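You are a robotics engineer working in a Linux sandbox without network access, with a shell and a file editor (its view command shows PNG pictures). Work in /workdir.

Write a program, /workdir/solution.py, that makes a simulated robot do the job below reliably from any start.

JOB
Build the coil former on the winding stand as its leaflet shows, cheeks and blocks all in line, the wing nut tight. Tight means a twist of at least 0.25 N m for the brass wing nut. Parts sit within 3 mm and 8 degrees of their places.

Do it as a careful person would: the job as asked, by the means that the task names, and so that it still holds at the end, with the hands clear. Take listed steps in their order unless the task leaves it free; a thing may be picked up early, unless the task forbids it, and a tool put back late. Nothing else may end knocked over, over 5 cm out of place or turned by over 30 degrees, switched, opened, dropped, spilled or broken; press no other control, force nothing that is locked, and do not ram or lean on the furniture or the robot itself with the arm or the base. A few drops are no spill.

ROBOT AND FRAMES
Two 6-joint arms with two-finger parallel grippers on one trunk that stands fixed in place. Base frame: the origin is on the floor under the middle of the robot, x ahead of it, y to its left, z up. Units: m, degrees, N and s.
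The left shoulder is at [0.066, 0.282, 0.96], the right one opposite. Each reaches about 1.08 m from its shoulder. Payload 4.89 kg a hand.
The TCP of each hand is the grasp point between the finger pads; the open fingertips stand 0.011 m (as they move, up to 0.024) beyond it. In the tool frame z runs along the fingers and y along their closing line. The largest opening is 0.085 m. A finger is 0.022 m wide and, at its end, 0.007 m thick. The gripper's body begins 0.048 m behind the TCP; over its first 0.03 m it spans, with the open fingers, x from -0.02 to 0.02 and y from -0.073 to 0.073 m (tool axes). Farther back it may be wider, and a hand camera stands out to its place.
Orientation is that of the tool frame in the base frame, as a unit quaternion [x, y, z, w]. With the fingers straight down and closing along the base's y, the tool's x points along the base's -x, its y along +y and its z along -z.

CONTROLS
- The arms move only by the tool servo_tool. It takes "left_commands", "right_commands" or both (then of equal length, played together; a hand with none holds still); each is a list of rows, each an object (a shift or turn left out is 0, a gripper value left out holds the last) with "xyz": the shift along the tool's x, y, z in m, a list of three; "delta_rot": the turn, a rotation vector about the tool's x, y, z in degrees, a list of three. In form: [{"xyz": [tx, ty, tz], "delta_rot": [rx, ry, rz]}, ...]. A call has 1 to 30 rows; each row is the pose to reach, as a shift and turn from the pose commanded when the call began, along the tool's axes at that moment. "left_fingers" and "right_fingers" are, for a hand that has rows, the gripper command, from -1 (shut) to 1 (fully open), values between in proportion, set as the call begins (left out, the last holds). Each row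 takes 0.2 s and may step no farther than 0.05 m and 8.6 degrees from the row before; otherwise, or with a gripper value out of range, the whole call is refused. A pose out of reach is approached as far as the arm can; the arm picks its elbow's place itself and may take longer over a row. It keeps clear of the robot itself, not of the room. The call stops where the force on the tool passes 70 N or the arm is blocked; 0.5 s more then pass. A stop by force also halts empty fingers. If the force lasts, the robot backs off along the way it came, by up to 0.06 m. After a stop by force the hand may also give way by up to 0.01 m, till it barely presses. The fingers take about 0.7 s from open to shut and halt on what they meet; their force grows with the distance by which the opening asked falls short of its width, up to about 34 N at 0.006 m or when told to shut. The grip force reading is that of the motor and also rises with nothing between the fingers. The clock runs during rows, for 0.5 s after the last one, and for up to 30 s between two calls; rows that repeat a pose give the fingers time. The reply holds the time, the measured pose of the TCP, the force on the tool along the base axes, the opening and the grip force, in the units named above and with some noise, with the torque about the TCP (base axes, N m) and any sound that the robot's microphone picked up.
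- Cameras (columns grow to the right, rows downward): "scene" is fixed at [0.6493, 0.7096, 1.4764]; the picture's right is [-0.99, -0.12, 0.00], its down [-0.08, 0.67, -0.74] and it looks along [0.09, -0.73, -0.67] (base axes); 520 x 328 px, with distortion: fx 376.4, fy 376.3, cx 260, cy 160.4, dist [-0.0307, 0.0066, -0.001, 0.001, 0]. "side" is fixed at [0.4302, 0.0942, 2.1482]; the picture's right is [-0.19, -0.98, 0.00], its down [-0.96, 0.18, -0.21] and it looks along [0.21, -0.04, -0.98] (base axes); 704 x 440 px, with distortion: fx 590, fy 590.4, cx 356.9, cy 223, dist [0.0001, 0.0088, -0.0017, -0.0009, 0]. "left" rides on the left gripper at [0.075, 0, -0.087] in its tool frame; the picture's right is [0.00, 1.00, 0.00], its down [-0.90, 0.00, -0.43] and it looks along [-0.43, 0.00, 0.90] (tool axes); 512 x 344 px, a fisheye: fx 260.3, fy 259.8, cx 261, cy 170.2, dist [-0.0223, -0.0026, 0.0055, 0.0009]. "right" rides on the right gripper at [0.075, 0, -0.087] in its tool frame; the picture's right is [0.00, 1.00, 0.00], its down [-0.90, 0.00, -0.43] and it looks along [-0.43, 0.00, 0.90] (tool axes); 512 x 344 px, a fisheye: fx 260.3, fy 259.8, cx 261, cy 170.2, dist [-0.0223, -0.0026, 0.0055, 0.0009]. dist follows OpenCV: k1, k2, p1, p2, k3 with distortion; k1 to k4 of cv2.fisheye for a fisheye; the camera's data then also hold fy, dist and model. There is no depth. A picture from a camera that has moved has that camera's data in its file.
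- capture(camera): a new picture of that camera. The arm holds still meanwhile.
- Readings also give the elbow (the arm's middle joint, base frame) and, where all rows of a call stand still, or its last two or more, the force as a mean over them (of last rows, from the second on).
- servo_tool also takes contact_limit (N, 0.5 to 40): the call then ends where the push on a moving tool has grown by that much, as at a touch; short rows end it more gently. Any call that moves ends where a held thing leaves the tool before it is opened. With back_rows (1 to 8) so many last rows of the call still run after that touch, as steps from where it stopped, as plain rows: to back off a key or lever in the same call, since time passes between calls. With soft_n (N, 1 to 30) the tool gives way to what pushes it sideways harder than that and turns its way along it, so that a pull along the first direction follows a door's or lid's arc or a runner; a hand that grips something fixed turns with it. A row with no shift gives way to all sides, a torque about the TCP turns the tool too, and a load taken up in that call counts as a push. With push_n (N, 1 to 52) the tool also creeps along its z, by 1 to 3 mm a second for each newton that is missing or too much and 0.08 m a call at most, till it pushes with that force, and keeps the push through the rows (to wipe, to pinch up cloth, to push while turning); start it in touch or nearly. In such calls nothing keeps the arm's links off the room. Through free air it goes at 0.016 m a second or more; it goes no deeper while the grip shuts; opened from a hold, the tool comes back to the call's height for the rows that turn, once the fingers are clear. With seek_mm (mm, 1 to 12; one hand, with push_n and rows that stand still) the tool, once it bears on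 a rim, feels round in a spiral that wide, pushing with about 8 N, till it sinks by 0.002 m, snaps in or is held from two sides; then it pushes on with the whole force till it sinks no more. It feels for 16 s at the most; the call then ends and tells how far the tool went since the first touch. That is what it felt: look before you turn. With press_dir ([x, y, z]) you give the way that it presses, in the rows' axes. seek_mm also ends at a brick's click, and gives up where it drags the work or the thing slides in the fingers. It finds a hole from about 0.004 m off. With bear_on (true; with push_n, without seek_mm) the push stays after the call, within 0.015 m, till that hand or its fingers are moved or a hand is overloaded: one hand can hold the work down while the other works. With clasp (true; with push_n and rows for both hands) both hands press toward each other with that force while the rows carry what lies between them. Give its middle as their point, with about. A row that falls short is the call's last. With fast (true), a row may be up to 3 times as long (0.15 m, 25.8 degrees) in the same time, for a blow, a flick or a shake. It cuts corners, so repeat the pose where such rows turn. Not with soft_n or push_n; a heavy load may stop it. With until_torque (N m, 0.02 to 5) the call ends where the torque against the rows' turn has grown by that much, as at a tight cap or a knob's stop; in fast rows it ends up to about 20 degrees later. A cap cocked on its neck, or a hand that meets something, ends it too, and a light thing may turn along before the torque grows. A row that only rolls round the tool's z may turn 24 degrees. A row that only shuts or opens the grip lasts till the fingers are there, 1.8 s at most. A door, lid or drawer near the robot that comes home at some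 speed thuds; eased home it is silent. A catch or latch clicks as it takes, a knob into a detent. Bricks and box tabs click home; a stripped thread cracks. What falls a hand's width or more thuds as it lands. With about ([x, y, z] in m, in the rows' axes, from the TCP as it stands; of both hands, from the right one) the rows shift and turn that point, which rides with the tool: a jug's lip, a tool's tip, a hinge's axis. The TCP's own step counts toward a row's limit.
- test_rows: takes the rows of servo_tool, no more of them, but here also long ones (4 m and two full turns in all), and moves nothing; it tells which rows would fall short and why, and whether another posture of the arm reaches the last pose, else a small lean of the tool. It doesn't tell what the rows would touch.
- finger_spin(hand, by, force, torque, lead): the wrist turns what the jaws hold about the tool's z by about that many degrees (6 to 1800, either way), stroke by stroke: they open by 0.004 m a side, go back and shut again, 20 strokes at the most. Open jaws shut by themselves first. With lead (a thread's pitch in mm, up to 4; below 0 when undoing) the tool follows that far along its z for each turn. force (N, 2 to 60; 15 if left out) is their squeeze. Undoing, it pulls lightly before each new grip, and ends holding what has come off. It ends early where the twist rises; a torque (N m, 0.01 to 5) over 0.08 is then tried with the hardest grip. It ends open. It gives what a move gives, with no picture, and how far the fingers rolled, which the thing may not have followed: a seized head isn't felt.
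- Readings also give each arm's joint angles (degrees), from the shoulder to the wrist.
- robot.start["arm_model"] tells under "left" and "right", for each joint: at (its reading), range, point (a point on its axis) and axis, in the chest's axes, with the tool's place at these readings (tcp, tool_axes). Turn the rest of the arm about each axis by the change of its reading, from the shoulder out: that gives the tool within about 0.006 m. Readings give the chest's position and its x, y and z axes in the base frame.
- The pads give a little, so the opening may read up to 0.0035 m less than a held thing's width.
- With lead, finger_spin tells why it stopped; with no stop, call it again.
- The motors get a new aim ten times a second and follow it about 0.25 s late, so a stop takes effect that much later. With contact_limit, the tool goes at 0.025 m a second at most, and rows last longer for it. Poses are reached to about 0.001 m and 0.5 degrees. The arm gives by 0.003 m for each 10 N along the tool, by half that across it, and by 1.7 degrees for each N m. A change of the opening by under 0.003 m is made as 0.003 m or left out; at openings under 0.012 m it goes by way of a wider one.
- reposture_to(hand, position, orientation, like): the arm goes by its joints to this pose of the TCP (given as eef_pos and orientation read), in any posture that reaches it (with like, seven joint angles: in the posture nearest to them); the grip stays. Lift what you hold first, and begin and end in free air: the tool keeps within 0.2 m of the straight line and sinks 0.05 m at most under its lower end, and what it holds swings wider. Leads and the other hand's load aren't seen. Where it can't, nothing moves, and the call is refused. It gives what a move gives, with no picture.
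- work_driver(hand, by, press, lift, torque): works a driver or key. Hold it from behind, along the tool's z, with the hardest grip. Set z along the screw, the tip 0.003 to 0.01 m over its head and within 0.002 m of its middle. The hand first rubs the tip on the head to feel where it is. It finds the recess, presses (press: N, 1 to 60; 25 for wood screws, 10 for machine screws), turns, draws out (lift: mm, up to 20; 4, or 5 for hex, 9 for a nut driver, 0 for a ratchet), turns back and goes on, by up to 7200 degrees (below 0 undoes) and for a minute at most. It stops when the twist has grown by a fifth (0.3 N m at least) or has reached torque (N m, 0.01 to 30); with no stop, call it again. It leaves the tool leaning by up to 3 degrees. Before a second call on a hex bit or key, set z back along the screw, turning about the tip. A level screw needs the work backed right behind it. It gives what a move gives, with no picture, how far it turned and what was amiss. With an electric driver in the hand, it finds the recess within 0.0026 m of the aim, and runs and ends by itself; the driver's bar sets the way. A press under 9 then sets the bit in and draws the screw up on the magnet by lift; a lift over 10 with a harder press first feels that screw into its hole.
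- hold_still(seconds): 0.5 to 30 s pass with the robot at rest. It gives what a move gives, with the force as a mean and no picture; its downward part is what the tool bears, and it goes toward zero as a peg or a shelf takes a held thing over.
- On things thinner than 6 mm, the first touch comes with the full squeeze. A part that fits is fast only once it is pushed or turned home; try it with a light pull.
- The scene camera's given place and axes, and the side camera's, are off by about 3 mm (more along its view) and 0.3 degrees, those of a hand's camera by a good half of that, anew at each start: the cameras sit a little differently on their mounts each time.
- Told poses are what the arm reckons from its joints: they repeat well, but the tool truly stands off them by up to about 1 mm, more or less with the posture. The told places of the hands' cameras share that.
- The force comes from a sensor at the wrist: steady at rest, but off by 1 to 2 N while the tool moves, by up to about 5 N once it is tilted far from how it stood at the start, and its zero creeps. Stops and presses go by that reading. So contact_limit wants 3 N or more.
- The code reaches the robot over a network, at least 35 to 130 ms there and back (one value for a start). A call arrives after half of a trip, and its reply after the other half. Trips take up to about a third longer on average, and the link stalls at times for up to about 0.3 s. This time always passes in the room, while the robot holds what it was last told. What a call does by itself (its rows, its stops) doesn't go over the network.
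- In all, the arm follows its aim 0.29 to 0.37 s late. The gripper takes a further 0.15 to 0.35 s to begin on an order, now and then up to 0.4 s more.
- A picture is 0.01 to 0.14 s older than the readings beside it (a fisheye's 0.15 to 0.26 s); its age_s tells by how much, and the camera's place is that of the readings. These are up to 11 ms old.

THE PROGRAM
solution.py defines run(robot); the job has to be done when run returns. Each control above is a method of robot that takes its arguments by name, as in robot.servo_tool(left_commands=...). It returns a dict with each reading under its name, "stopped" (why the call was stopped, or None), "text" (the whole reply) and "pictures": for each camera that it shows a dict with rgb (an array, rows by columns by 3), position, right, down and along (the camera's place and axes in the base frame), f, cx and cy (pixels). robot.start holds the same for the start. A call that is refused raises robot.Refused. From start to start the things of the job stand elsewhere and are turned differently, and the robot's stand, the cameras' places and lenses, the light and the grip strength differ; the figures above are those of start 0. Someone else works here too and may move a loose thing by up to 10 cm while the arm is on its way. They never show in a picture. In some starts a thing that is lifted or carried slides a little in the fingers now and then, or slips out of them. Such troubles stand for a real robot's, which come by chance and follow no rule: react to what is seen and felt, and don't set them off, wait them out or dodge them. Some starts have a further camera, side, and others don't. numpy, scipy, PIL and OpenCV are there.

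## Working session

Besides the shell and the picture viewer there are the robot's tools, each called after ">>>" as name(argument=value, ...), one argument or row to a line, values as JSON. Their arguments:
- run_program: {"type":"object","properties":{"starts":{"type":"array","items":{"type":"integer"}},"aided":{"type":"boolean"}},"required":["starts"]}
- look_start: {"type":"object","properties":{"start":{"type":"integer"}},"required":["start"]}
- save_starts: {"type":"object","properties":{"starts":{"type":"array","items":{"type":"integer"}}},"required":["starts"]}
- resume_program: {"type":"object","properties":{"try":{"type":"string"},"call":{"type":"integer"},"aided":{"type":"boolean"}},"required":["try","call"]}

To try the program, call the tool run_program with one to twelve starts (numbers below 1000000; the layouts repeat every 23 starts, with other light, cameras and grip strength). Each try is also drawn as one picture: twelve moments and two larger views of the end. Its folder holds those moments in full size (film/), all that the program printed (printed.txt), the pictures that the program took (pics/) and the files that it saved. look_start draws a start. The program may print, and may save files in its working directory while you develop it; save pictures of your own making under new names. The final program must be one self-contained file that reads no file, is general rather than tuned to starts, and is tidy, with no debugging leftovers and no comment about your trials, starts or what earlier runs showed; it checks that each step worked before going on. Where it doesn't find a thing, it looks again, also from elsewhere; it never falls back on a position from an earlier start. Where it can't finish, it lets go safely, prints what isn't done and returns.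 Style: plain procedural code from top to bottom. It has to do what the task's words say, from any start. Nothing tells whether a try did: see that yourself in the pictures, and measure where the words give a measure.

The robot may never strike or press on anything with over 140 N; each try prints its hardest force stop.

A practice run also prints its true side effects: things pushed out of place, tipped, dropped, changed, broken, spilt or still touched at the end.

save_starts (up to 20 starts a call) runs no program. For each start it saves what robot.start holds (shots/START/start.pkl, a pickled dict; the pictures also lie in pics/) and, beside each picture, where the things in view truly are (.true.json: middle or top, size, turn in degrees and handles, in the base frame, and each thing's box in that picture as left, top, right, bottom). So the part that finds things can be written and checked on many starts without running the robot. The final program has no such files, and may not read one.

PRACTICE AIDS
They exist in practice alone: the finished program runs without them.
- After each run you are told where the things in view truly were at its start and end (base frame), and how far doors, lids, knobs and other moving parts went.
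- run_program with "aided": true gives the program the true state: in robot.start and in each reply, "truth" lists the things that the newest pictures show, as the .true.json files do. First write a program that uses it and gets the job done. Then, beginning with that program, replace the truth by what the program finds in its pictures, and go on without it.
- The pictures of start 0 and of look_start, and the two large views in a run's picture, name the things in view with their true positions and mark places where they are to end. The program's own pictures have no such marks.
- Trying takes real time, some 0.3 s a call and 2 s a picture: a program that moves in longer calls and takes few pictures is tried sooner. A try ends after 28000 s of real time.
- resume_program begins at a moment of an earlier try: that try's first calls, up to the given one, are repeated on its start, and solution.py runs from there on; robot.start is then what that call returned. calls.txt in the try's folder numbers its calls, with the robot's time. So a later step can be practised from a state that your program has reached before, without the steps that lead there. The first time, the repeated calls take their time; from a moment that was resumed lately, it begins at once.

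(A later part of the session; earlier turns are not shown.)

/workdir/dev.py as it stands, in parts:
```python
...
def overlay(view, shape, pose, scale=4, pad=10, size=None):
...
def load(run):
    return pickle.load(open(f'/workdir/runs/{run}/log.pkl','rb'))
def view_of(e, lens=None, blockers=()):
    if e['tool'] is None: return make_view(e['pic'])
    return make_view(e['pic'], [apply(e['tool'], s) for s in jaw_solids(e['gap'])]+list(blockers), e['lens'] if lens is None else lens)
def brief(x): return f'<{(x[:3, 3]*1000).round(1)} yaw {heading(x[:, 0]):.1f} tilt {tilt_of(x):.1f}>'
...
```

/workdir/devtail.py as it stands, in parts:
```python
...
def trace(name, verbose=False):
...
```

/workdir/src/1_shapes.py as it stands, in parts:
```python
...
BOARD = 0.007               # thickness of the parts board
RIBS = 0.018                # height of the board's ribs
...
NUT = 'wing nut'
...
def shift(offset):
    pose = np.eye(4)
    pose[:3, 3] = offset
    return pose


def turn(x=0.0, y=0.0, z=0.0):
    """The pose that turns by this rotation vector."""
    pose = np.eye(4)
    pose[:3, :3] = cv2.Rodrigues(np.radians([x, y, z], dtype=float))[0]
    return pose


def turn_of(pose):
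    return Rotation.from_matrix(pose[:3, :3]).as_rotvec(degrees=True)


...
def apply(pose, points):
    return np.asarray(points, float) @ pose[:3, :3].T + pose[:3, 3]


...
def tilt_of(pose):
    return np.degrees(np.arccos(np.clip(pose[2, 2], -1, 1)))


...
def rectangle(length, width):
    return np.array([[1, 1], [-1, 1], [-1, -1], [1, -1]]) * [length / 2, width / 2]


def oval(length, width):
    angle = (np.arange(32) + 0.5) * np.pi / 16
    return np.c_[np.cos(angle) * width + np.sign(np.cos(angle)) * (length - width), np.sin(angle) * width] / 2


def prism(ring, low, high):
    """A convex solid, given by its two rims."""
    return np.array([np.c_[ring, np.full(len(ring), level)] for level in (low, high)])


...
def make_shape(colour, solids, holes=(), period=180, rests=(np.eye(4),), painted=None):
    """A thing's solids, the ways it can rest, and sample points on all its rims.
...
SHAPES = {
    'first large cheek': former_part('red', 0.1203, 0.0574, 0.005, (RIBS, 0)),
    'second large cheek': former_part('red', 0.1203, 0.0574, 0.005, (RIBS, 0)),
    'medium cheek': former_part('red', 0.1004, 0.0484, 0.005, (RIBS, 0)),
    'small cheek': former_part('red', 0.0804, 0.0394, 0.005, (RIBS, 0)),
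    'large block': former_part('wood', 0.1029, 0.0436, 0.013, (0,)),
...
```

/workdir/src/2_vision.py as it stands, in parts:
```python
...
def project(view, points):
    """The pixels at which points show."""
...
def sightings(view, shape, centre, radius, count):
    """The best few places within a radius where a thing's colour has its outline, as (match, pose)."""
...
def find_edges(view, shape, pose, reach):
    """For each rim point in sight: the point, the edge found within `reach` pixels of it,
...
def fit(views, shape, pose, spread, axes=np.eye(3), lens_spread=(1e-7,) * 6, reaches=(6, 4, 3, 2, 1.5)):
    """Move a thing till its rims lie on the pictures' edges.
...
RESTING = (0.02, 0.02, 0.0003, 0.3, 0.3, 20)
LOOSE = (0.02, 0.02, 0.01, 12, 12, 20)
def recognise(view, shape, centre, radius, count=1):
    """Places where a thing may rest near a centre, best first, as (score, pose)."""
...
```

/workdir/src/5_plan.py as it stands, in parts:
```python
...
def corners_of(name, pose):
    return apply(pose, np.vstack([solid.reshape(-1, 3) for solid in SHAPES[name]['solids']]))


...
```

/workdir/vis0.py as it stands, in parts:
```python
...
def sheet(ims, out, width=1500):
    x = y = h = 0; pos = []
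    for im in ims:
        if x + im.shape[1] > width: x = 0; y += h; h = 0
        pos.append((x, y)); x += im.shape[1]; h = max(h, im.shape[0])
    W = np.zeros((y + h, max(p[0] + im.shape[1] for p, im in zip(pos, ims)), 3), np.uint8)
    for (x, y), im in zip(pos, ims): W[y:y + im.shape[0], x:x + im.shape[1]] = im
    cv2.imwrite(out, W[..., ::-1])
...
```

View /workdir/runs/014_start15/film.png

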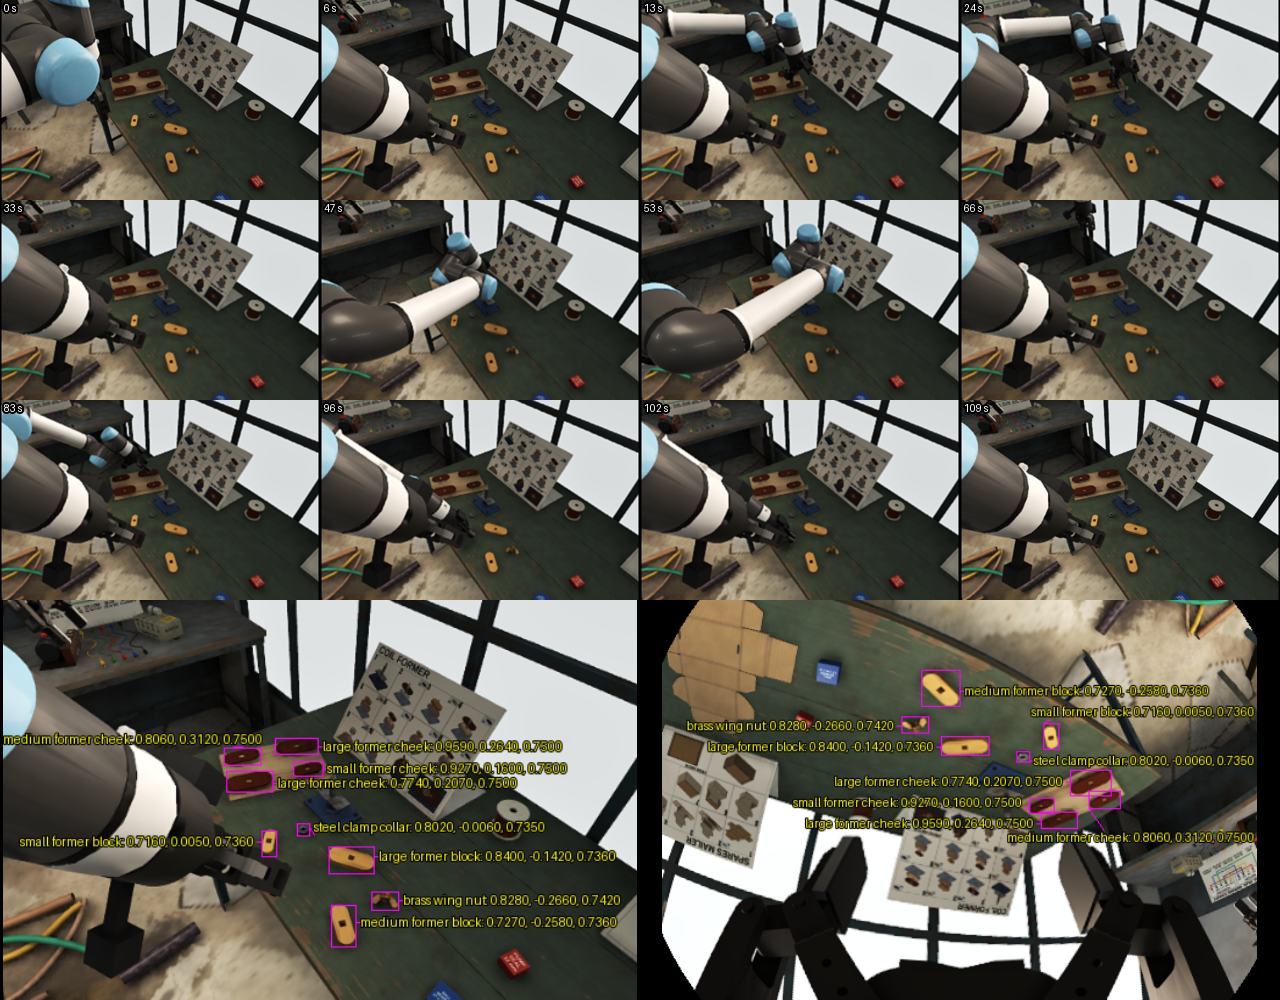

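```bash
cd /workdir && cat vis0.py | sed -n '/def sheet/,/^def /p' | head -20; python3 - <<'E'
from dev import *
a=load('014_start4'); b=load('014_start20')
ims=[a[29]['pic']['rgb'],a[33]['pic']['rgb'],a[34]['pic']['rgb'],a[32]['pic']['rgb'],b[38]['pic']['rgb'],b[39]['pic']['rgb']]
ims=[cv2.resize(i,None,fx=1.4,fy=1.4,interpolation=cv2.INTER_CUBIC) for i in ims]
from PIL import Image
Image.fromarray(np.vstack([np.hstack(ims[i:i+2]) for i in (0,2,4)])).save('v/a.png')
E
```

```text
def sheet(ims, out, width=1500):
    x = y = h = 0; pos = []
    for im in ims:
        if x + im.shape[1] > width: x = 0; y += h; h = 0
        pos.append((x, y)); x += im.shape[1]; h = max(h, im.shape[0])
    W = np.zeros((y + h, max(p[0] + im.shape[1] for p, im in zip(pos, ims)), 3), np.uint8)
    for (x, y), im in zip(pos, ims): W[y:y + im.shape[0], x:x + im.shape[1]] = im
    cv2.imwrite(out, W[..., ::-1])
def shapefit(pics, model, x0, sig, reaches=(6, 4, 3, 2, 2, 2), mutual=False, spacing=0.002, hiders=lambda p: ()):
```

View /workdir/v/a.png

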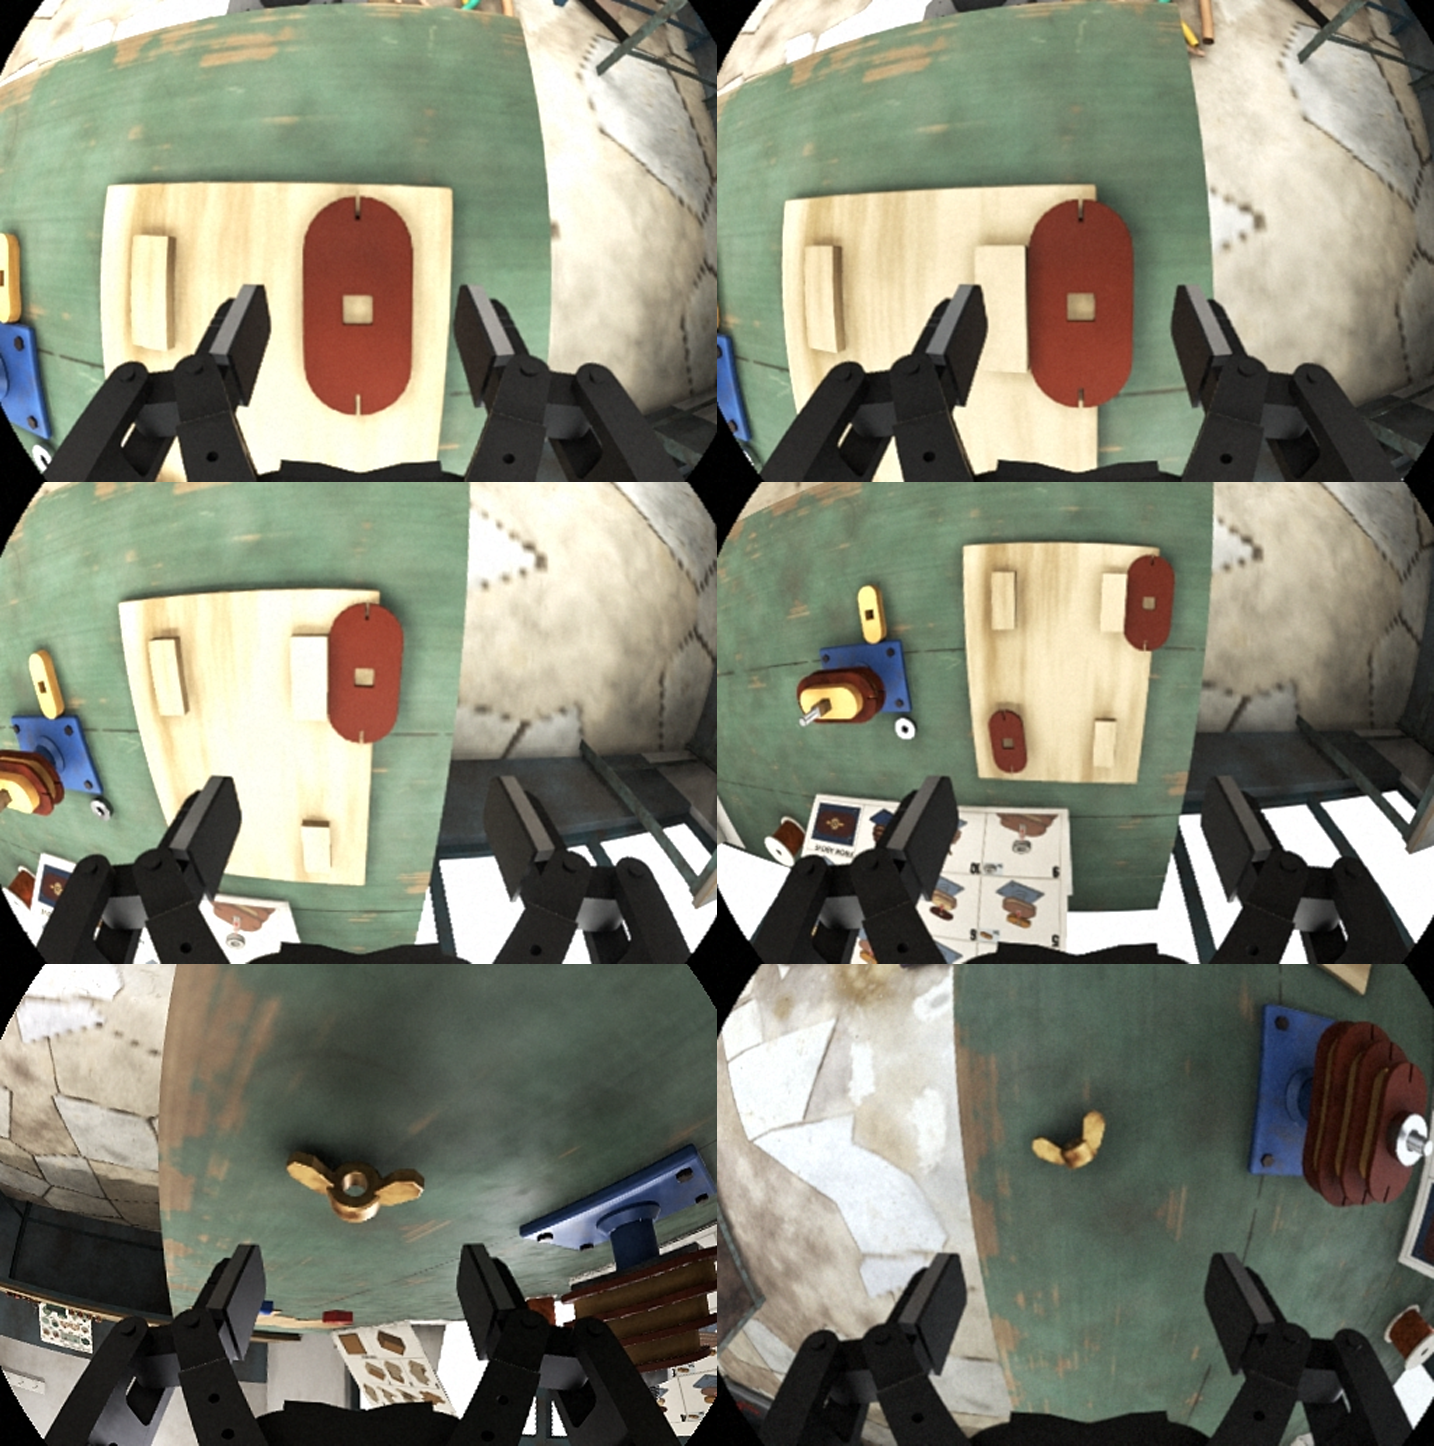

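```bash
cd /workdir && python3 - <<'E'
from dev import *
a=load('014_start4'); b=load('014_start20')
ims=[]
for i in (37,38,39):
    e=b[i]; v=view_of(e); p=e['places'][NUT]
    print(i, brief(p))
    for m,q in sightings(v,SHAPES[NUT],p[:3,3],0.03,1):
        s,q2,_=fit([v],SHAPES[NUT],q,RESTING); print('  ',round(m,2),brief(q),round(s,2),brief(q2))
    s,q2,_=fit([v],SHAPES[NUT],p,RESTING); print('  direct',round(s,2),brief(q2)); ims.append(overlay(v,SHAPES[NUT],q2,size=480))
    s,q2,_=fit([v],SHAPES[NUT],q2,LOOSE); print('  loose',round(s,2),brief(q2)); ims.append(overlay(v,SHAPES[NUT],q2,size=480))
vs=[view_of(a[i]) for i in (32,33,34)]
s,B,_=fit(vs,SHAPES['board'],a[33]['places']['board'],RESTING); print(s,brief(B),brief(a[33]['places']['board']))
for L in (.055,.058,.06,.062,.065):
  for W in (.02,.022,.024,.026):
    out=[]
    for x,y in itertools.product((-.08,.08),(-.055,.055)):
        sh=make_shape('warm',[prism(rectangle(L,W),BOARD,RIBS)])
        s,q,_=fit(vs,sh,B@shift([x,y,0]),RESTING); out.append((round(s,2),((inv(B)@q)[:2,3]*1000).round(1).tolist()))
    print(L,W,out)
sheet(ims,'v/a.png')
E
```

```text
37 <[918.7  25.9 741.5] yaw 135.2 tilt 90.0>
   0.73 <[919.7  25.2 741.5] yaw 140.0 tilt 90.0> 0.81 <[917.8  27.8 741.6] yaw 135.3 tilt 90.1>
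   0.74 <[919.2  26.4 745.8] yaw 140.0 tilt 118.0> 0.43 <[919.5  26.8 745.8] yaw 139.5 tilt 118.0>
   0.35 <[939.2  26.9 730. ] yaw 0.0 tilt 0.0> 0.34 <[939.1  27.6 730. ] yaw 3.7 tilt 0.0>
  direct 0.81 <[917.8  27.8 741.6] yaw 135.2 tilt 90.1>
  loose 0.82 <[917.8  27.9 744.1] yaw 135.1 tilt 90.9>
38 <[691.6 -70.8 741.4] yaw -61.4 tilt 89.9>
   0.54 <[694.4 -77.8 741.5] yaw -80.0 tilt 90.0> 0.53 <[694.8 -74.6 741.5] yaw -75.4 tilt 90.0>
   0.54 <[699.7 -70.  745.8] yaw -70.0 tilt 118.0> 0.35 <[701.2 -70.1 745.8] yaw -70.4 tilt 118.0>
   0.38 <[688.1 -62.3 730. ] yaw 170.0 tilt 0.0> 0.28 <[689.8 -60.9 730. ] yaw 174.1 tilt 0.0>
  direct 0.55 <[693.8 -73.3 741.3] yaw -70.1 tilt 89.9>
  loose 0.84 <[691.8 -72.7 742.5] yaw -61.4 tilt 90.0>
39 <[691.6 -70.8 741.4] yaw -61.4 tilt 89.9>
   0.78 <[692.7 -70.3 741.5] yaw -60.0 tilt 90.0> 0.72 <[693.9 -71.3 741.5] yaw -61.5 tilt 89.9>
   0.75 <[692.8 -71.1 745.8] yaw -60.0 tilt 118.0> 0.55 <[693.7 -72.7 745.7] yaw -62.9 tilt 118.0>
   0.4 <[683.6 -68.3 730. ] yaw 150.0 tilt 0.0> 0.37 <[684.4 -67.4 730. ] yaw 155.9 tilt 0.0>
  direct 0.73 <[693.9 -71.3 741.3] yaw -61.6 tilt 89.9>
  loose 0.77 <[693.3 -71.  742.1] yaw -61.2 tilt 88.7>
0.7742472550401136 <[849.  157.1 729.5] yaw -2.3 tilt 0.6> <[848.7 157.5 729.6] yaw -2.3 tilt 0.4>
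0.055 0.02 [(np.float64(0.52), [-79.0, -56.5]), (np.float64(0.38), [-78.7, 56.7]), (np.float64(0.41), [92.1, -55.6]), (np.float64(0.33), [80.7, 53.2])]
0.055 0.022 [(np.float64(0.78), [-79.0, -55.4]), (np.float64(0.46), [-78.7, 54.3]), (np.float64(0.65), [84.3, -64.6]), (np.float64(0.56), [81.0, 54.5])]
0.055 0.024 [(np.float64(0.77), [-79.0, -54.7]), (np.float64(0.59), [-78.9, 54.4]), (np.float64(0.64), [84.9, -63.5]), (np.float64(0.67), [76.0, 54.4])]
0.055 0.026 [(np.float64(0.5), [-79.3, -55.1]), (np.float64(0.47), [-78.7, 54.4]), (np.float64(0.64), [84.9, -62.5]), (np.float64(0.52), [76.0, 54.4])]
0.058 0.02 [(np.float64(0.63), [-80.8, -56.4]), (np.float64(0.5), [-81.2, 56.7]), (np.float64(0.4), [91.4, -55.2]), (np.float64(0.46), [79.0, 53.3])]
0.058 0.022 [(np.float64(0.91), [-80.8, -55.3]), (np.float64(0.57), [-81.1, 54.3]), (np.float64(0.64), [83.5, -64.6]), (np.float64(0.63), [79.0, 54.5])]
0.058 0.024 [(np.float64(0.9), [-80.8, -54.6]), (np.float64(0.72), [-81.1, 54.4]), (np.float64(0.64), [83.4, -63.6]), (np.float64(0.74), [78.8, 54.4])]
0.058 0.026 [(np.float64(0.62), [-80.9, -55.1]), (np.float64(0.61), [-81.1, 54.4]), (np.float64(0.64), [83.4, -62.6]), (np.float64(0.61), [78.6, 54.4])]
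0.06 0.02 [(np.float64(0.58), [-80.5, -56.5]), (np.float64(0.52), [-80.6, 56.8]), (np.float64(0.4), [90.9, -54.1]), (np.float64(0.49), [78.4, 53.3])]
0.06 0.022 [(np.float64(0.85), [-80.4, -55.4]), (np.float64(0.57), [-80.4, 54.3]), (np.float64(0.64), [91.9, -64.0]), (np.float64(0.66), [78.4, 54.5])]
0.06 0.024 [(np.float64(0.83), [-80.3, -54.7]), (np.float64(0.7), [-80.4, 54.4]), (np.float64(0.62), [92.0, -63.0]), (np.float64(0.77), [78.3, 54.4])]
0.06 0.026 [(np.float64(0.55), [-80.6, -55.3]), (np.float64(0.59), [-80.3, 54.3]), (np.float64(0.64), [91.9, -61.9]), (np.float64(0.61), [78.5, 54.4])]
0.062 0.02 [(np.float64(0.53), [-79.2, -56.5]), (np.float64(0.41), [-79.3, 56.8]), (np.float64(0.4), [90.1, -53.9]), (np.float64(0.45), [79.0, 53.3])]
0.062 0.022 [(np.float64(0.8), [-79.1, -55.3]), (np.float64(0.49), [-79.2, 54.3]), (np.float64(0.64), [90.9, -64.0]), (np.float64(0.63), [79.0, 54.5])]
0.062 0.024 [(np.float64(0.78), [-79.1, -54.7]), (np.float64(0.62), [-79.2, 54.5]), (np.float64(0.63), [91.0, -63.0]), (np.float64(0.71), [78.9, 54.4])]
0.062 0.026 [(np.float64(0.51), [-79.2, -55.1]), (np.float64(0.52), [-79.2, 54.4]), (np.float64(0.64), [90.9, -62.0]), (np.float64(0.57), [79.1, 54.4])]
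0.065 0.02 [(np.float64(0.52), [-77.7, -56.5]), (np.float64(0.39), [-77.8, 56.8]), (np.float64(0.39), [88.7, -53.3]), (np.float64(0.4), [80.8, 53.4])]
0.065 0.022 [(np.float64(0.79), [-77.7, -55.3]), (np.float64(0.47), [-77.7, 54.3]), (np.float64(0.64), [89.5, -64.1]), (np.float64(0.57), [80.8, 54.5])]
0.065 0.024 [(np.float64(0.77), [-77.7, -54.7]), (np.float64(0.6), [-77.7, 54.5]), (np.float64(0.63), [89.5, -63.2]), (np.float64(0.62), [80.7, 54.5])]
0.065 0.026 [(np.float64(0.51), [-77.7, -55.1]), (np.float64(0.51), [-77.7, 54.4]), (np.float64(0.65), [89.4, -62.1]), (np.float64(0.51), [80.9, 54.5])]
```

View /workdir/v/a.png

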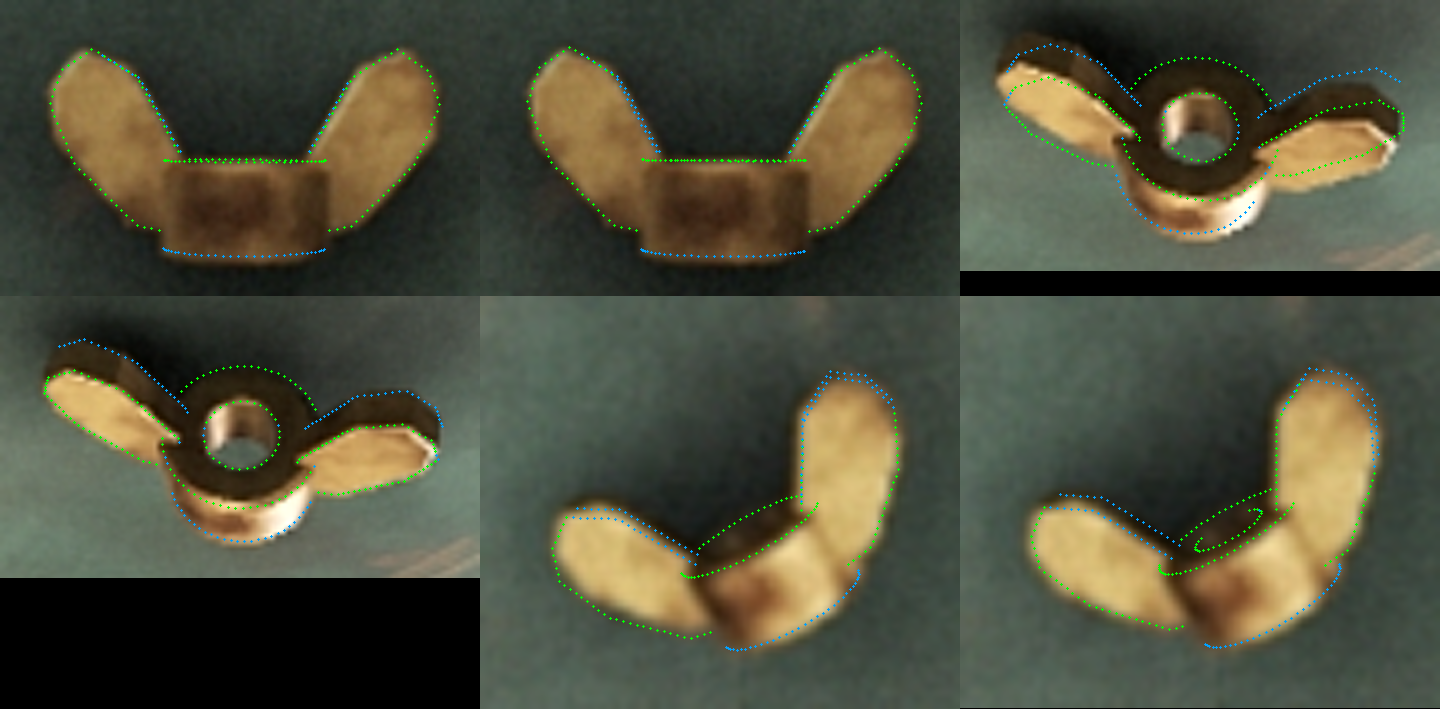

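```bash
cd /workdir && ls runs | tr '\n' ' '; cat > t_loose.py <<'E'
from dev import *
runs=[os.path.basename(os.path.dirname(f)) for f in sorted(glob.glob('runs/*/log.pkl'))]
nut=[]
for r in runs:
    try: L=load(r)
    except Exception: continue
    tr=open(f'runs/{r}/trace.txt').read().split('\n') if os.path.exists(f'runs/{r}/trace.txt') else []
    for k,l in enumerate(tr):
        if '[look' in l and 'approach' in l and tr[k+1].startswith('recheck'):
            i=int(l.split()[1]); name=tr[k+1][8:].split(')')[0]; e=L[i]; v=view_of(e)
            f=recognise(v,SHAPES[name],e['places'][name][:3,3],0.03)
            if not f: print(r,i,name,'none'); continue
            sc,p=f[0]; s0=fit([v],SHAPES[name],p,RESTING)[0]
            s,q,_=fit([v],SHAPES[name],p,LOOSE,reaches=(8,6,4,3,2,1.5))
            lean=np.degrees(np.arcsin(-e['tool'][2,0]))
            print(r,i,name,f'lean {lean:.0f} score {sc:.2f} seen {s0:.2f} loose {s:.2f} dfoot {(corners_of(name,q)[:,2].min()-corners_of(name,p)[:,2].min())*1000:.1f} dz {(q-p)[2,3]*1000:.1f}',turn_of(inv(p)@q))
E
python3 t_loose.py
```

```text
003_start0 004_start0 005_start0 006_start0 007_start0 009_start0 009_start15 009_start3 010_start20 010_start4 010_start6 010_start8 011_start0 012_start0 013_start0 014_start15 014_start20 014_start3 014_start4 011_start0 19 first large cheek lean -40 score 0.99 seen 0.99 loose 0.99 dfoot 0.1 dz 0.3 [ 0.36 -0.16  0.02]
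011_start0 21 large block lean -30 score 0.99 seen 0.99 loose 0.99 dfoot -0.0 dz 0.1 [ 0.3  -0.05 -0.01]
011_start0 23 second large cheek lean 30 score 0.96 seen 0.96 loose 0.84 dfoot -1.0 dz 0.1 [ 0.26 -1.01 -0.06]
011_start0 26 medium block lean -30 score 0.95 seen 0.99 loose 0.99 dfoot 0.3 dz 0.6 [-0.65 -0.23 -0.03]
011_start0 28 medium cheek lean -30 score 0.97 seen 0.97 loose 0.97 dfoot 0.2 dz 0.7 [ 0.89 -0.32 -0.01]
011_start0 31 small block lean 30 score 0.85 seen 0.98 loose 0.98 dfoot -0.4 dz -0.3 [ 0.23 -0.2  -0.04]
012_start0 19 first large cheek lean 40 score 0.97 seen 0.97 loose 0.97 dfoot -0.2 dz -0.1 [ 0.09 -0.12 -0.03]
012_start0 21 large block lean -30 score 0.99 seen 0.99 loose 0.99 dfoot -0.8 dz -0.3 [ 0.73  0.39 -0.04]
012_start0 23 second large cheek lean -30 score 0.98 seen 0.98 loose 0.98 dfoot 0.3 dz 0.4 [0.24 0.01 0.01]
012_start0 25 medium block lean -30 score 0.97 seen 0.99 loose 0.97 dfoot -0.8 dz 0.0 [1.71 0.54 0.03]
012_start0 27 medium cheek lean -30 score 0.99 seen 0.99 loose 0.99 dfoot 0.6 dz 0.8 [0.39 0.33 0.01]
012_start0 29 small block lean 10 score 0.89 seen 0.98 loose 0.99 dfoot -0.7 dz -0.5 [ 0.75  0.02 -0.08]
012_start0 31 small cheek lean -20 score 0.96 seen 0.96 loose 0.96 dfoot 0.3 dz 0.6 [ 0.8   0.29 -0.06]
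012_start0 33 collar lean -30 score 0.84 seen 0.84 loose 0.86 dfoot -2.8 dz -1.2 [ 6.4  -0.16  1.83]
012_start0 34 collar lean -30 score 0.87 seen 0.88 loose 0.87 dfoot -1.1 dz 0.4 [4.81 3.72 0.34]
012_start0 36 wing nut none
012_start0 38 wing nut lean 40 score 0.66 seen 0.67 loose 0.65 dfoot 0.1 dz -0.0 [-2.07  0.9  -1.93]
014_start15 19 first large cheek lean 40 score 0.95 seen 0.95 loose 0.95 dfoot -0.0 dz 0.1 [-0.17 -0.01 -0.04]
014_start20 19 first large cheek lean -40 score 0.97 seen 0.97 loose 0.97 dfoot 0.3 dz 0.5 [ 0.41  0.17 -0.01]
014_start20 21 large block lean -30 score 0.99 seen 0.99 loose 0.99 dfoot -1.0 dz -0.3 [ 0.99 -0.51 -0.01]
014_start20 23 second large cheek lean -30 score 0.98 seen 0.98 loose 0.99 dfoot -0.8 dz 0.6 [-1.82 -0.72 -0.03]
014_start20 25 medium block lean -20 score 0.99 seen 0.99 loose 0.99 dfoot -0.9 dz -0.1 [1.89 0.61 0.09]
014_start20 27 medium cheek lean -30 score 0.99 seen 0.99 loose 0.99 dfoot 0.4 dz 0.4 [ 0.12 -0.03  0.01]
014_start20 29 small block lean -30 score 0.99 seen 0.99 loose 0.99 dfoot -0.2 dz 0.6 [3.19 0.28 0.03]
014_start20 32 small cheek lean -30 score 0.97 seen 0.97 loose 0.98 dfoot -0.2 dz 1.0 [-2.86 -0.74 -0.15]
014_start20 35 collar lean -30 score 0.82 seen 0.81 loose 0.80 dfoot -1.2 dz -0.7 [-0.31  1.9  -3.13]
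014_start20 37 wing nut lean -40 score 0.81 seen 0.81 loose 0.82 dfoot 2.3 dz 2.5 [ 0.79 -0.19 -1.94]
014_start20 38 wing nut lean 40 score 0.38 seen 0.51 loose 0.84 dfoot 1.1 dz 1.1 [ -1.37  13.97 -11.08]
014_start20 40 wing nut lean 40 score 0.41 seen 0.53 loose 0.85 dfoot 1.0 dz 1.0 [ -1.5   13.74 -10.73]
014_start20 42 wing nut lean 40 score 0.36 seen 0.49 loose 0.82 dfoot 1.1 dz 1.1 [ -1.46  13.67 -10.9 ]
014_start20 44 wing nut lean 40 score 0.39 seen 0.53 loose 0.85 dfoot 0.8 dz 0.8 [ -1.61  12.6  -10.54]
014_start20 46 wing nut lean 40 score 0.39 seen 0.51 loose 0.85 dfoot 1.4 dz 1.4 [ -1.51  13.43 -10.95]
014_start20 48 wing nut lean 40 score 0.42 seen 0.51 loose 0.85 dfoot 1.0 dz 1.0 [ -1.32  13.56 -10.92]
014_start20 50 wing nut lean 40 score 0.40 seen 0.49 loose 0.85 dfoot 0.5 dz 0.6 [ -1.26  14.32 -11.13]
014_start20 52 wing nut lean 40 score 0.42 seen 0.52 loose 0.86 dfoot 1.1 dz 1.1 [ -1.67  15.15 -10.96]
014_start20 54 wing nut lean 40 score 0.42 seen 0.52 loose 0.82 dfoot 1.0 dz 1.0 [ -1.14  13.85 -11.03]
014_start20 56 wing nut lean 40 score 0.41 seen 0.54 loose 0.85 dfoot 1.0 dz 1.0 [ -1.36  13.46 -10.99]
014_start20 58 wing nut lean 40 score 0.40 seen 0.54 loose 0.84 dfoot 1.0 dz 1.0 [ -1.38  13.35 -10.87]
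014_start3 19 first large cheek lean -40 score 0.98 seen 0.99 loose 0.99 dfoot 0.8 dz 1.0 [0.38 0.2  0.01]
014_start4 19 first large cheek lean -30 score 0.99 seen 0.99 loose 0.99 dfoot -0.3 dz 0.1 [-0.33  0.37  0.02]
014_start4 21 large block lean -30 score 0.84 seen 0.95 loose 0.98 dfoot 1.2 dz 1.9 [ 1.31  0.54 -0.04]
014_start4 23 second large cheek lean 30 score 0.97 seen 0.98 loose 0.98 dfoot -0.4 dz -0.3 [ 0.39 -0.06 -0.06]
014_start4 25 medium block none
014_start4 27 medium block lean -30 score 0.83 seen 0.92 loose 0.99 dfoot 1.7 dz 2.5 [ 1.76 -0.77  0.3 ]
014_start4 29 medium cheek lean -30 score 0.99 seen 0.99 loose 0.99 dfoot 0.6 dz 0.7 [ 0.42  0.04 -0.03]
014_start4 33 medium cheek lean -30 score 0.37 seen 0.38 loose 0.86 dfoot -8.9 dz -8.7 [ 0.01 -0.31 -1.88]
014_start4 35 medium cheek lean -30 score 0.45 seen 0.45 loose 0.80 dfoot -9.9 dz -9.1 [ 1.85  0.11 -0.78]
014_start4 37 medium cheek lean -30 score 0.35 seen 0.35 loose 0.80 dfoot 6.3 dz 13.2 [ 1.72  7.84 -4.14]
014_start4 39 medium cheek lean -30 score 0.43 seen 0.45 loose 0.78 dfoot -8.6 dz -4.9 [ 1.4   4.16 -1.57]
014_start4 41 medium cheek lean -30 score 0.37 seen 0.40 loose 0.79 dfoot -10.6 dz -5.2 [ 0.31  6.18 -0.61]
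014_start4 43 medium cheek lean -30 score 0.45 seen 0.45 loose 0.81 dfoot -8.6 dz -8.0 [ 1.6  -0.01 -2.06]
014_start4 45 medium cheek lean -30 score 0.45 seen 0.46 loose 0.81 dfoot -9.1 dz -8.2 [ 1.12  0.67 -1.27]
014_start4 47 medium cheek lean -30 score 0.46 seen 0.47 loose 0.82 dfoot -9.5 dz -8.7 [ 1.66 -0.19 -2.38]
014_start4 49 medium cheek lean -30 score 0.42 seen 0.42 loose 0.81 dfoot -10.0 dz -9.1 [-1.84 -0.18 -0.03]
014_start4 51 medium cheek lean -30 score 0.43 seen 0.44 loose 0.78 dfoot 6.8 dz 12.7 [ 0.92  6.83 -1.9 ]
014_start4 53 medium cheek lean -30 score 0.42 seen 0.45 loose 0.78 dfoot -11.3 dz -6.0 [-1.02  6.13 -0.99]
```

```bash
cd /workdir && grep -n "look" runs/012_start0/trace.txt | tail -8; grep -n "look" runs/013_start0/trace.txt | tail; cat > t_nutfit.py <<'E'
from dev import *
b=load('014_start20'); c=load('012_start0')
def shape_of(p):
    outline=p[4:].reshape(-1,2)/1000
    wing=apply(turn(x=90),prism(outline,-p[3]/2000,p[3]/2000))
    return make_shape('brass',[prism(oval(p[0]/1000,p[0]/1000),0,p[1]/1000),wing,apply(turn(z=180),wing)],[prism(oval(p[2]/1000,p[2]/1000),0,p[1]/1000)],period=360)
p=np.r_[22,12.2,10.5,4.8,np.array([[9, 2.2], [14.4, 3.2], [23, 11.5], [26.5, 19.5],[25, 24.3], [20.8, 27.3], [14.6, 23.6], [8.2, 12.2]]).ravel()]
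data=[]
for e in (b[37],b[38],b[39],b[41],c[38],c[37],c[39]):
    v=view_of(e)
    if e['held']: q=e['tool']@e['held'][1]
    else: q=recognise(v,SHAPES[NUT],e['places'][NUT][:3,3],0.14)[0][1]
    for _ in range(2): s,q,_=fit([v],SHAPES[NUT],q,LOOSE)
    print(round(s,2),brief(q)); data.append((v,q))
def cost(p):
    sh=shape_of(p); out=[]
    for v,q in data:
        s,q2,_=fit([v],sh,q,LOOSE,reaches=(2,1.5))
        P,E,n,cn,d=find_edges(v,sh,q2,2); miss=((project(v,P)-E)*n).sum(1)
        out.append((cn*d*np.exp(-miss**2/0.8)).sum()/cn.sum())
    return np.mean(out)
best=cost(p); print(best)
for step in (0.6,0.3,0.3,0.15):
    for i in range(len(p)):
        for sg in (1,-1):
            q=p.copy(); q[i]+=sg*step; v=cost(q)
            if v>best+0.001: p,best=q,v; break
    print(round(best,3),p.round(2).tolist())
sh=shape_of(p)
for v,q in data:
    s,q2,_=fit([v],sh,q,LOOSE); print(round(s,2),brief(q2))
E
timeout 550 python3 t_nutfit.py
```

```text
158:   [look 33 call 141] left ['f', 'pick', 'approach']
161:   [look 34 call 143] left ['f', 'pick', 'approach']
169:   [look 35 call 149] left ['thread_on', 'f', 'inspect_grip']
179:   [look 36 call 156] right ['f', 'pick', 'approach']
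181:   [look 37 call 158] right ['f', 'relocate', 'look_at']
186:   [look 38 call 160] right ['f', 'pick', 'approach']
194:   [look 39 call 166] right ['thread_on', 'f', 'inspect_grip']
204:   [look 40 call 172] right ['run', 'f', 'tighten']
0.82 <[917.8  27.9 744.2] yaw 135.1 tilt 90.9>
0.84 <[691.8 -72.7 742.6] yaw -61.3 tilt 90.0>
0.76 <[693.  -70.9 743.1] yaw -61.1 tilt 88.7>
0.92 <[694.4 -70.5 742.8] yaw -60.4 tilt 90.8>
0.65 <[ 776.  -355.7  745.7] yaw -102.3 tilt 115.8>
0.9 <[ 778.6 -356.   745.4] yaw -104.3 tilt 118.0>
0.69 <[850.6  11.7 875.1] yaw -167.6 tilt 1.6>
0.7095330185121148
0.776 [22.6, 11.6, 9.9, 4.8, 9.0, 2.2, 14.4, 3.2, 22.4, 11.5, 26.5, 18.9, 25.0, 24.3, 21.4, 27.3, 14.6, 24.2, 8.2, 12.2]
0.78 [22.6, 11.6, 9.6, 4.8, 9.0, 2.2, 14.4, 3.2, 22.4, 11.5, 26.5, 18.9, 24.7, 24.3, 21.4, 27.3, 14.6, 24.2, 8.2, 12.2]
0.783 [22.6, 11.6, 9.6, 4.8, 9.0, 2.2, 14.7, 3.2, 22.4, 11.5, 26.5, 18.9, 24.7, 24.3, 21.4, 27.3, 14.6, 24.2, 8.2, 12.2]
0.783 [22.6, 11.6, 9.6, 4.8, 9.0, 2.2, 14.7, 3.2, 22.4, 11.5, 26.5, 18.9, 24.7, 24.3, 21.4, 27.3, 14.6, 24.2, 8.2, 12.2]
0.88 <[917.7  27.9 743.6] yaw 134.6 tilt 86.5>
0.88 <[691.3 -73.3 742.9] yaw -62.1 tilt 89.6>
0.85 <[692.9 -71.2 742.7] yaw -61.8 tilt 89.3>
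0.95 <[693.8 -70.9 744.2] yaw -61.3 tilt 91.0>
0.82 <[ 773.7 -355.4  746.2] yaw -102.9 tilt 113.4>
0.93 <[ 778.5 -355.8  745.5] yaw -104.5 tilt 118.8>
0.78 <[851.    8.6 879.8] yaw -168.5 tilt 4.1>
```

```bash
cd /workdir && cat > t_nutfit2.py <<'E'
exec(open('t_nutfit.py').read().split('def cost')[0])
O=np.array([[9, 2.2], [14.4, 3.2], [23, 11.5], [26.5, 19.5],[25, 24.3], [20.8, 27.3], [14.6, 23.6], [8.2, 12.2]])
O2=np.array([[9, 2.4], [14.8, 3.4], [22.8, 11.6], [26.8, 19.3],[25.2, 24.7], [21.5, 27.7], [14.8, 24.4], [8.3, 12.3]])
for p in (np.r_[22,12.2,10.5,4.8,O.ravel()],np.r_[23,12,10,4.8,O.ravel()*1.01],np.r_[23,12,10,4.8,O2.ravel()],np.r_[23,12,10,5,O2.ravel()],np.r_[23,12,9.6,5,O2.ravel()],np.r_[23,12.4,9.6,5,(O2+[0,.3]).ravel()]):
    sh=shape_of(p); out=[]
    for v,q in data:
        s,q2,_=fit([v],sh,q,LOOSE); out.append(f'{s:.2f} z{q2[2,3]*1000:.1f} t{tilt_of(q2):.0f}')
    e=c[39]; q=e['tool']@e['held'][1]; s,q2,_=fit([data[-1][0]],sh,q,(0.003, 0.003, 0.00005, 0.5, 0.5, 2))
    print(p[:4],out,round(s,2),brief(q2))
E
python3 t_nutfit2.py
```

```text
0.82 <[917.8  27.9 744.2] yaw 135.1 tilt 90.9>
0.84 <[691.8 -72.7 742.6] yaw -61.3 tilt 90.0>
0.76 <[693.  -70.9 743.1] yaw -61.1 tilt 88.7>
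0.92 <[694.4 -70.5 742.8] yaw -60.4 tilt 90.8>
0.65 <[ 776.  -355.7  745.7] yaw -102.3 tilt 115.8>
0.9 <[ 778.6 -356.   745.4] yaw -104.3 tilt 118.0>
0.69 <[850.6  11.7 875.1] yaw -167.6 tilt 1.6>
[22.  12.2 10.5  4.8] ['0.82 z744.2 t91', '0.84 z742.6 t90', '0.76 z743.4 t89', '0.92 z742.9 t91', '0.65 z745.8 t116', '0.90 z745.5 t118', '0.69 z875.1 t2'] 0.66 <[851.1   9.3 877.6] yaw -169.3 tilt 0.4>
[23.  12.  10.   4.8] ['0.79 z742.4 t91', '0.86 z741.7 t90', '0.88 z741.1 t89', '0.95 z741.7 t91', '0.81 z744.9 t114', '0.91 z742.6 t118', '0.80 z878.4 t4'] 0.74 <[851.    9.5 877.6] yaw -168.7 tilt 0.8>
[23.  12.  10.   4.8] ['0.84 z741.9 t88', '0.87 z741.7 t90', '0.85 z740.2 t89', '0.96 z741.4 t91', '0.83 z745.2 t114', '0.91 z742.0 t118', '0.79 z878.0 t4'] 0.7 <[851.1   9.5 877.6] yaw -168.7 tilt 0.7>
[23. 12. 10.  5.] ['0.84 z741.9 t88', '0.87 z741.7 t90', '0.85 z740.2 t89', '0.96 z741.3 t91', '0.82 z745.1 t114', '0.90 z742.0 t118', '0.80 z878.1 t4'] 0.71 <[851.1   9.5 877.6] yaw -168.7 tilt 0.8>
[23.  12.   9.6  5. ] ['0.84 z741.9 t88', '0.87 z741.7 t90', '0.85 z740.2 t89', '0.96 z741.3 t91', '0.82 z745.1 t113', '0.90 z742.0 t118', '0.80 z878.3 t4'] 0.7 <[851.1   9.3 877.6] yaw -169.0 tilt 0.8>
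[23.  12.4  9.6  5. ] ['0.78 z741.9 t89', '0.87 z741.6 t90', '0.87 z740.1 t89', '0.95 z740.4 t91', '0.81 z745.0 t113', '0.89 z741.4 t117', '0.80 z877.9 t4'] 0.67 <[851.2   9.  877.6] yaw -169.0 tilt 0.8>
```

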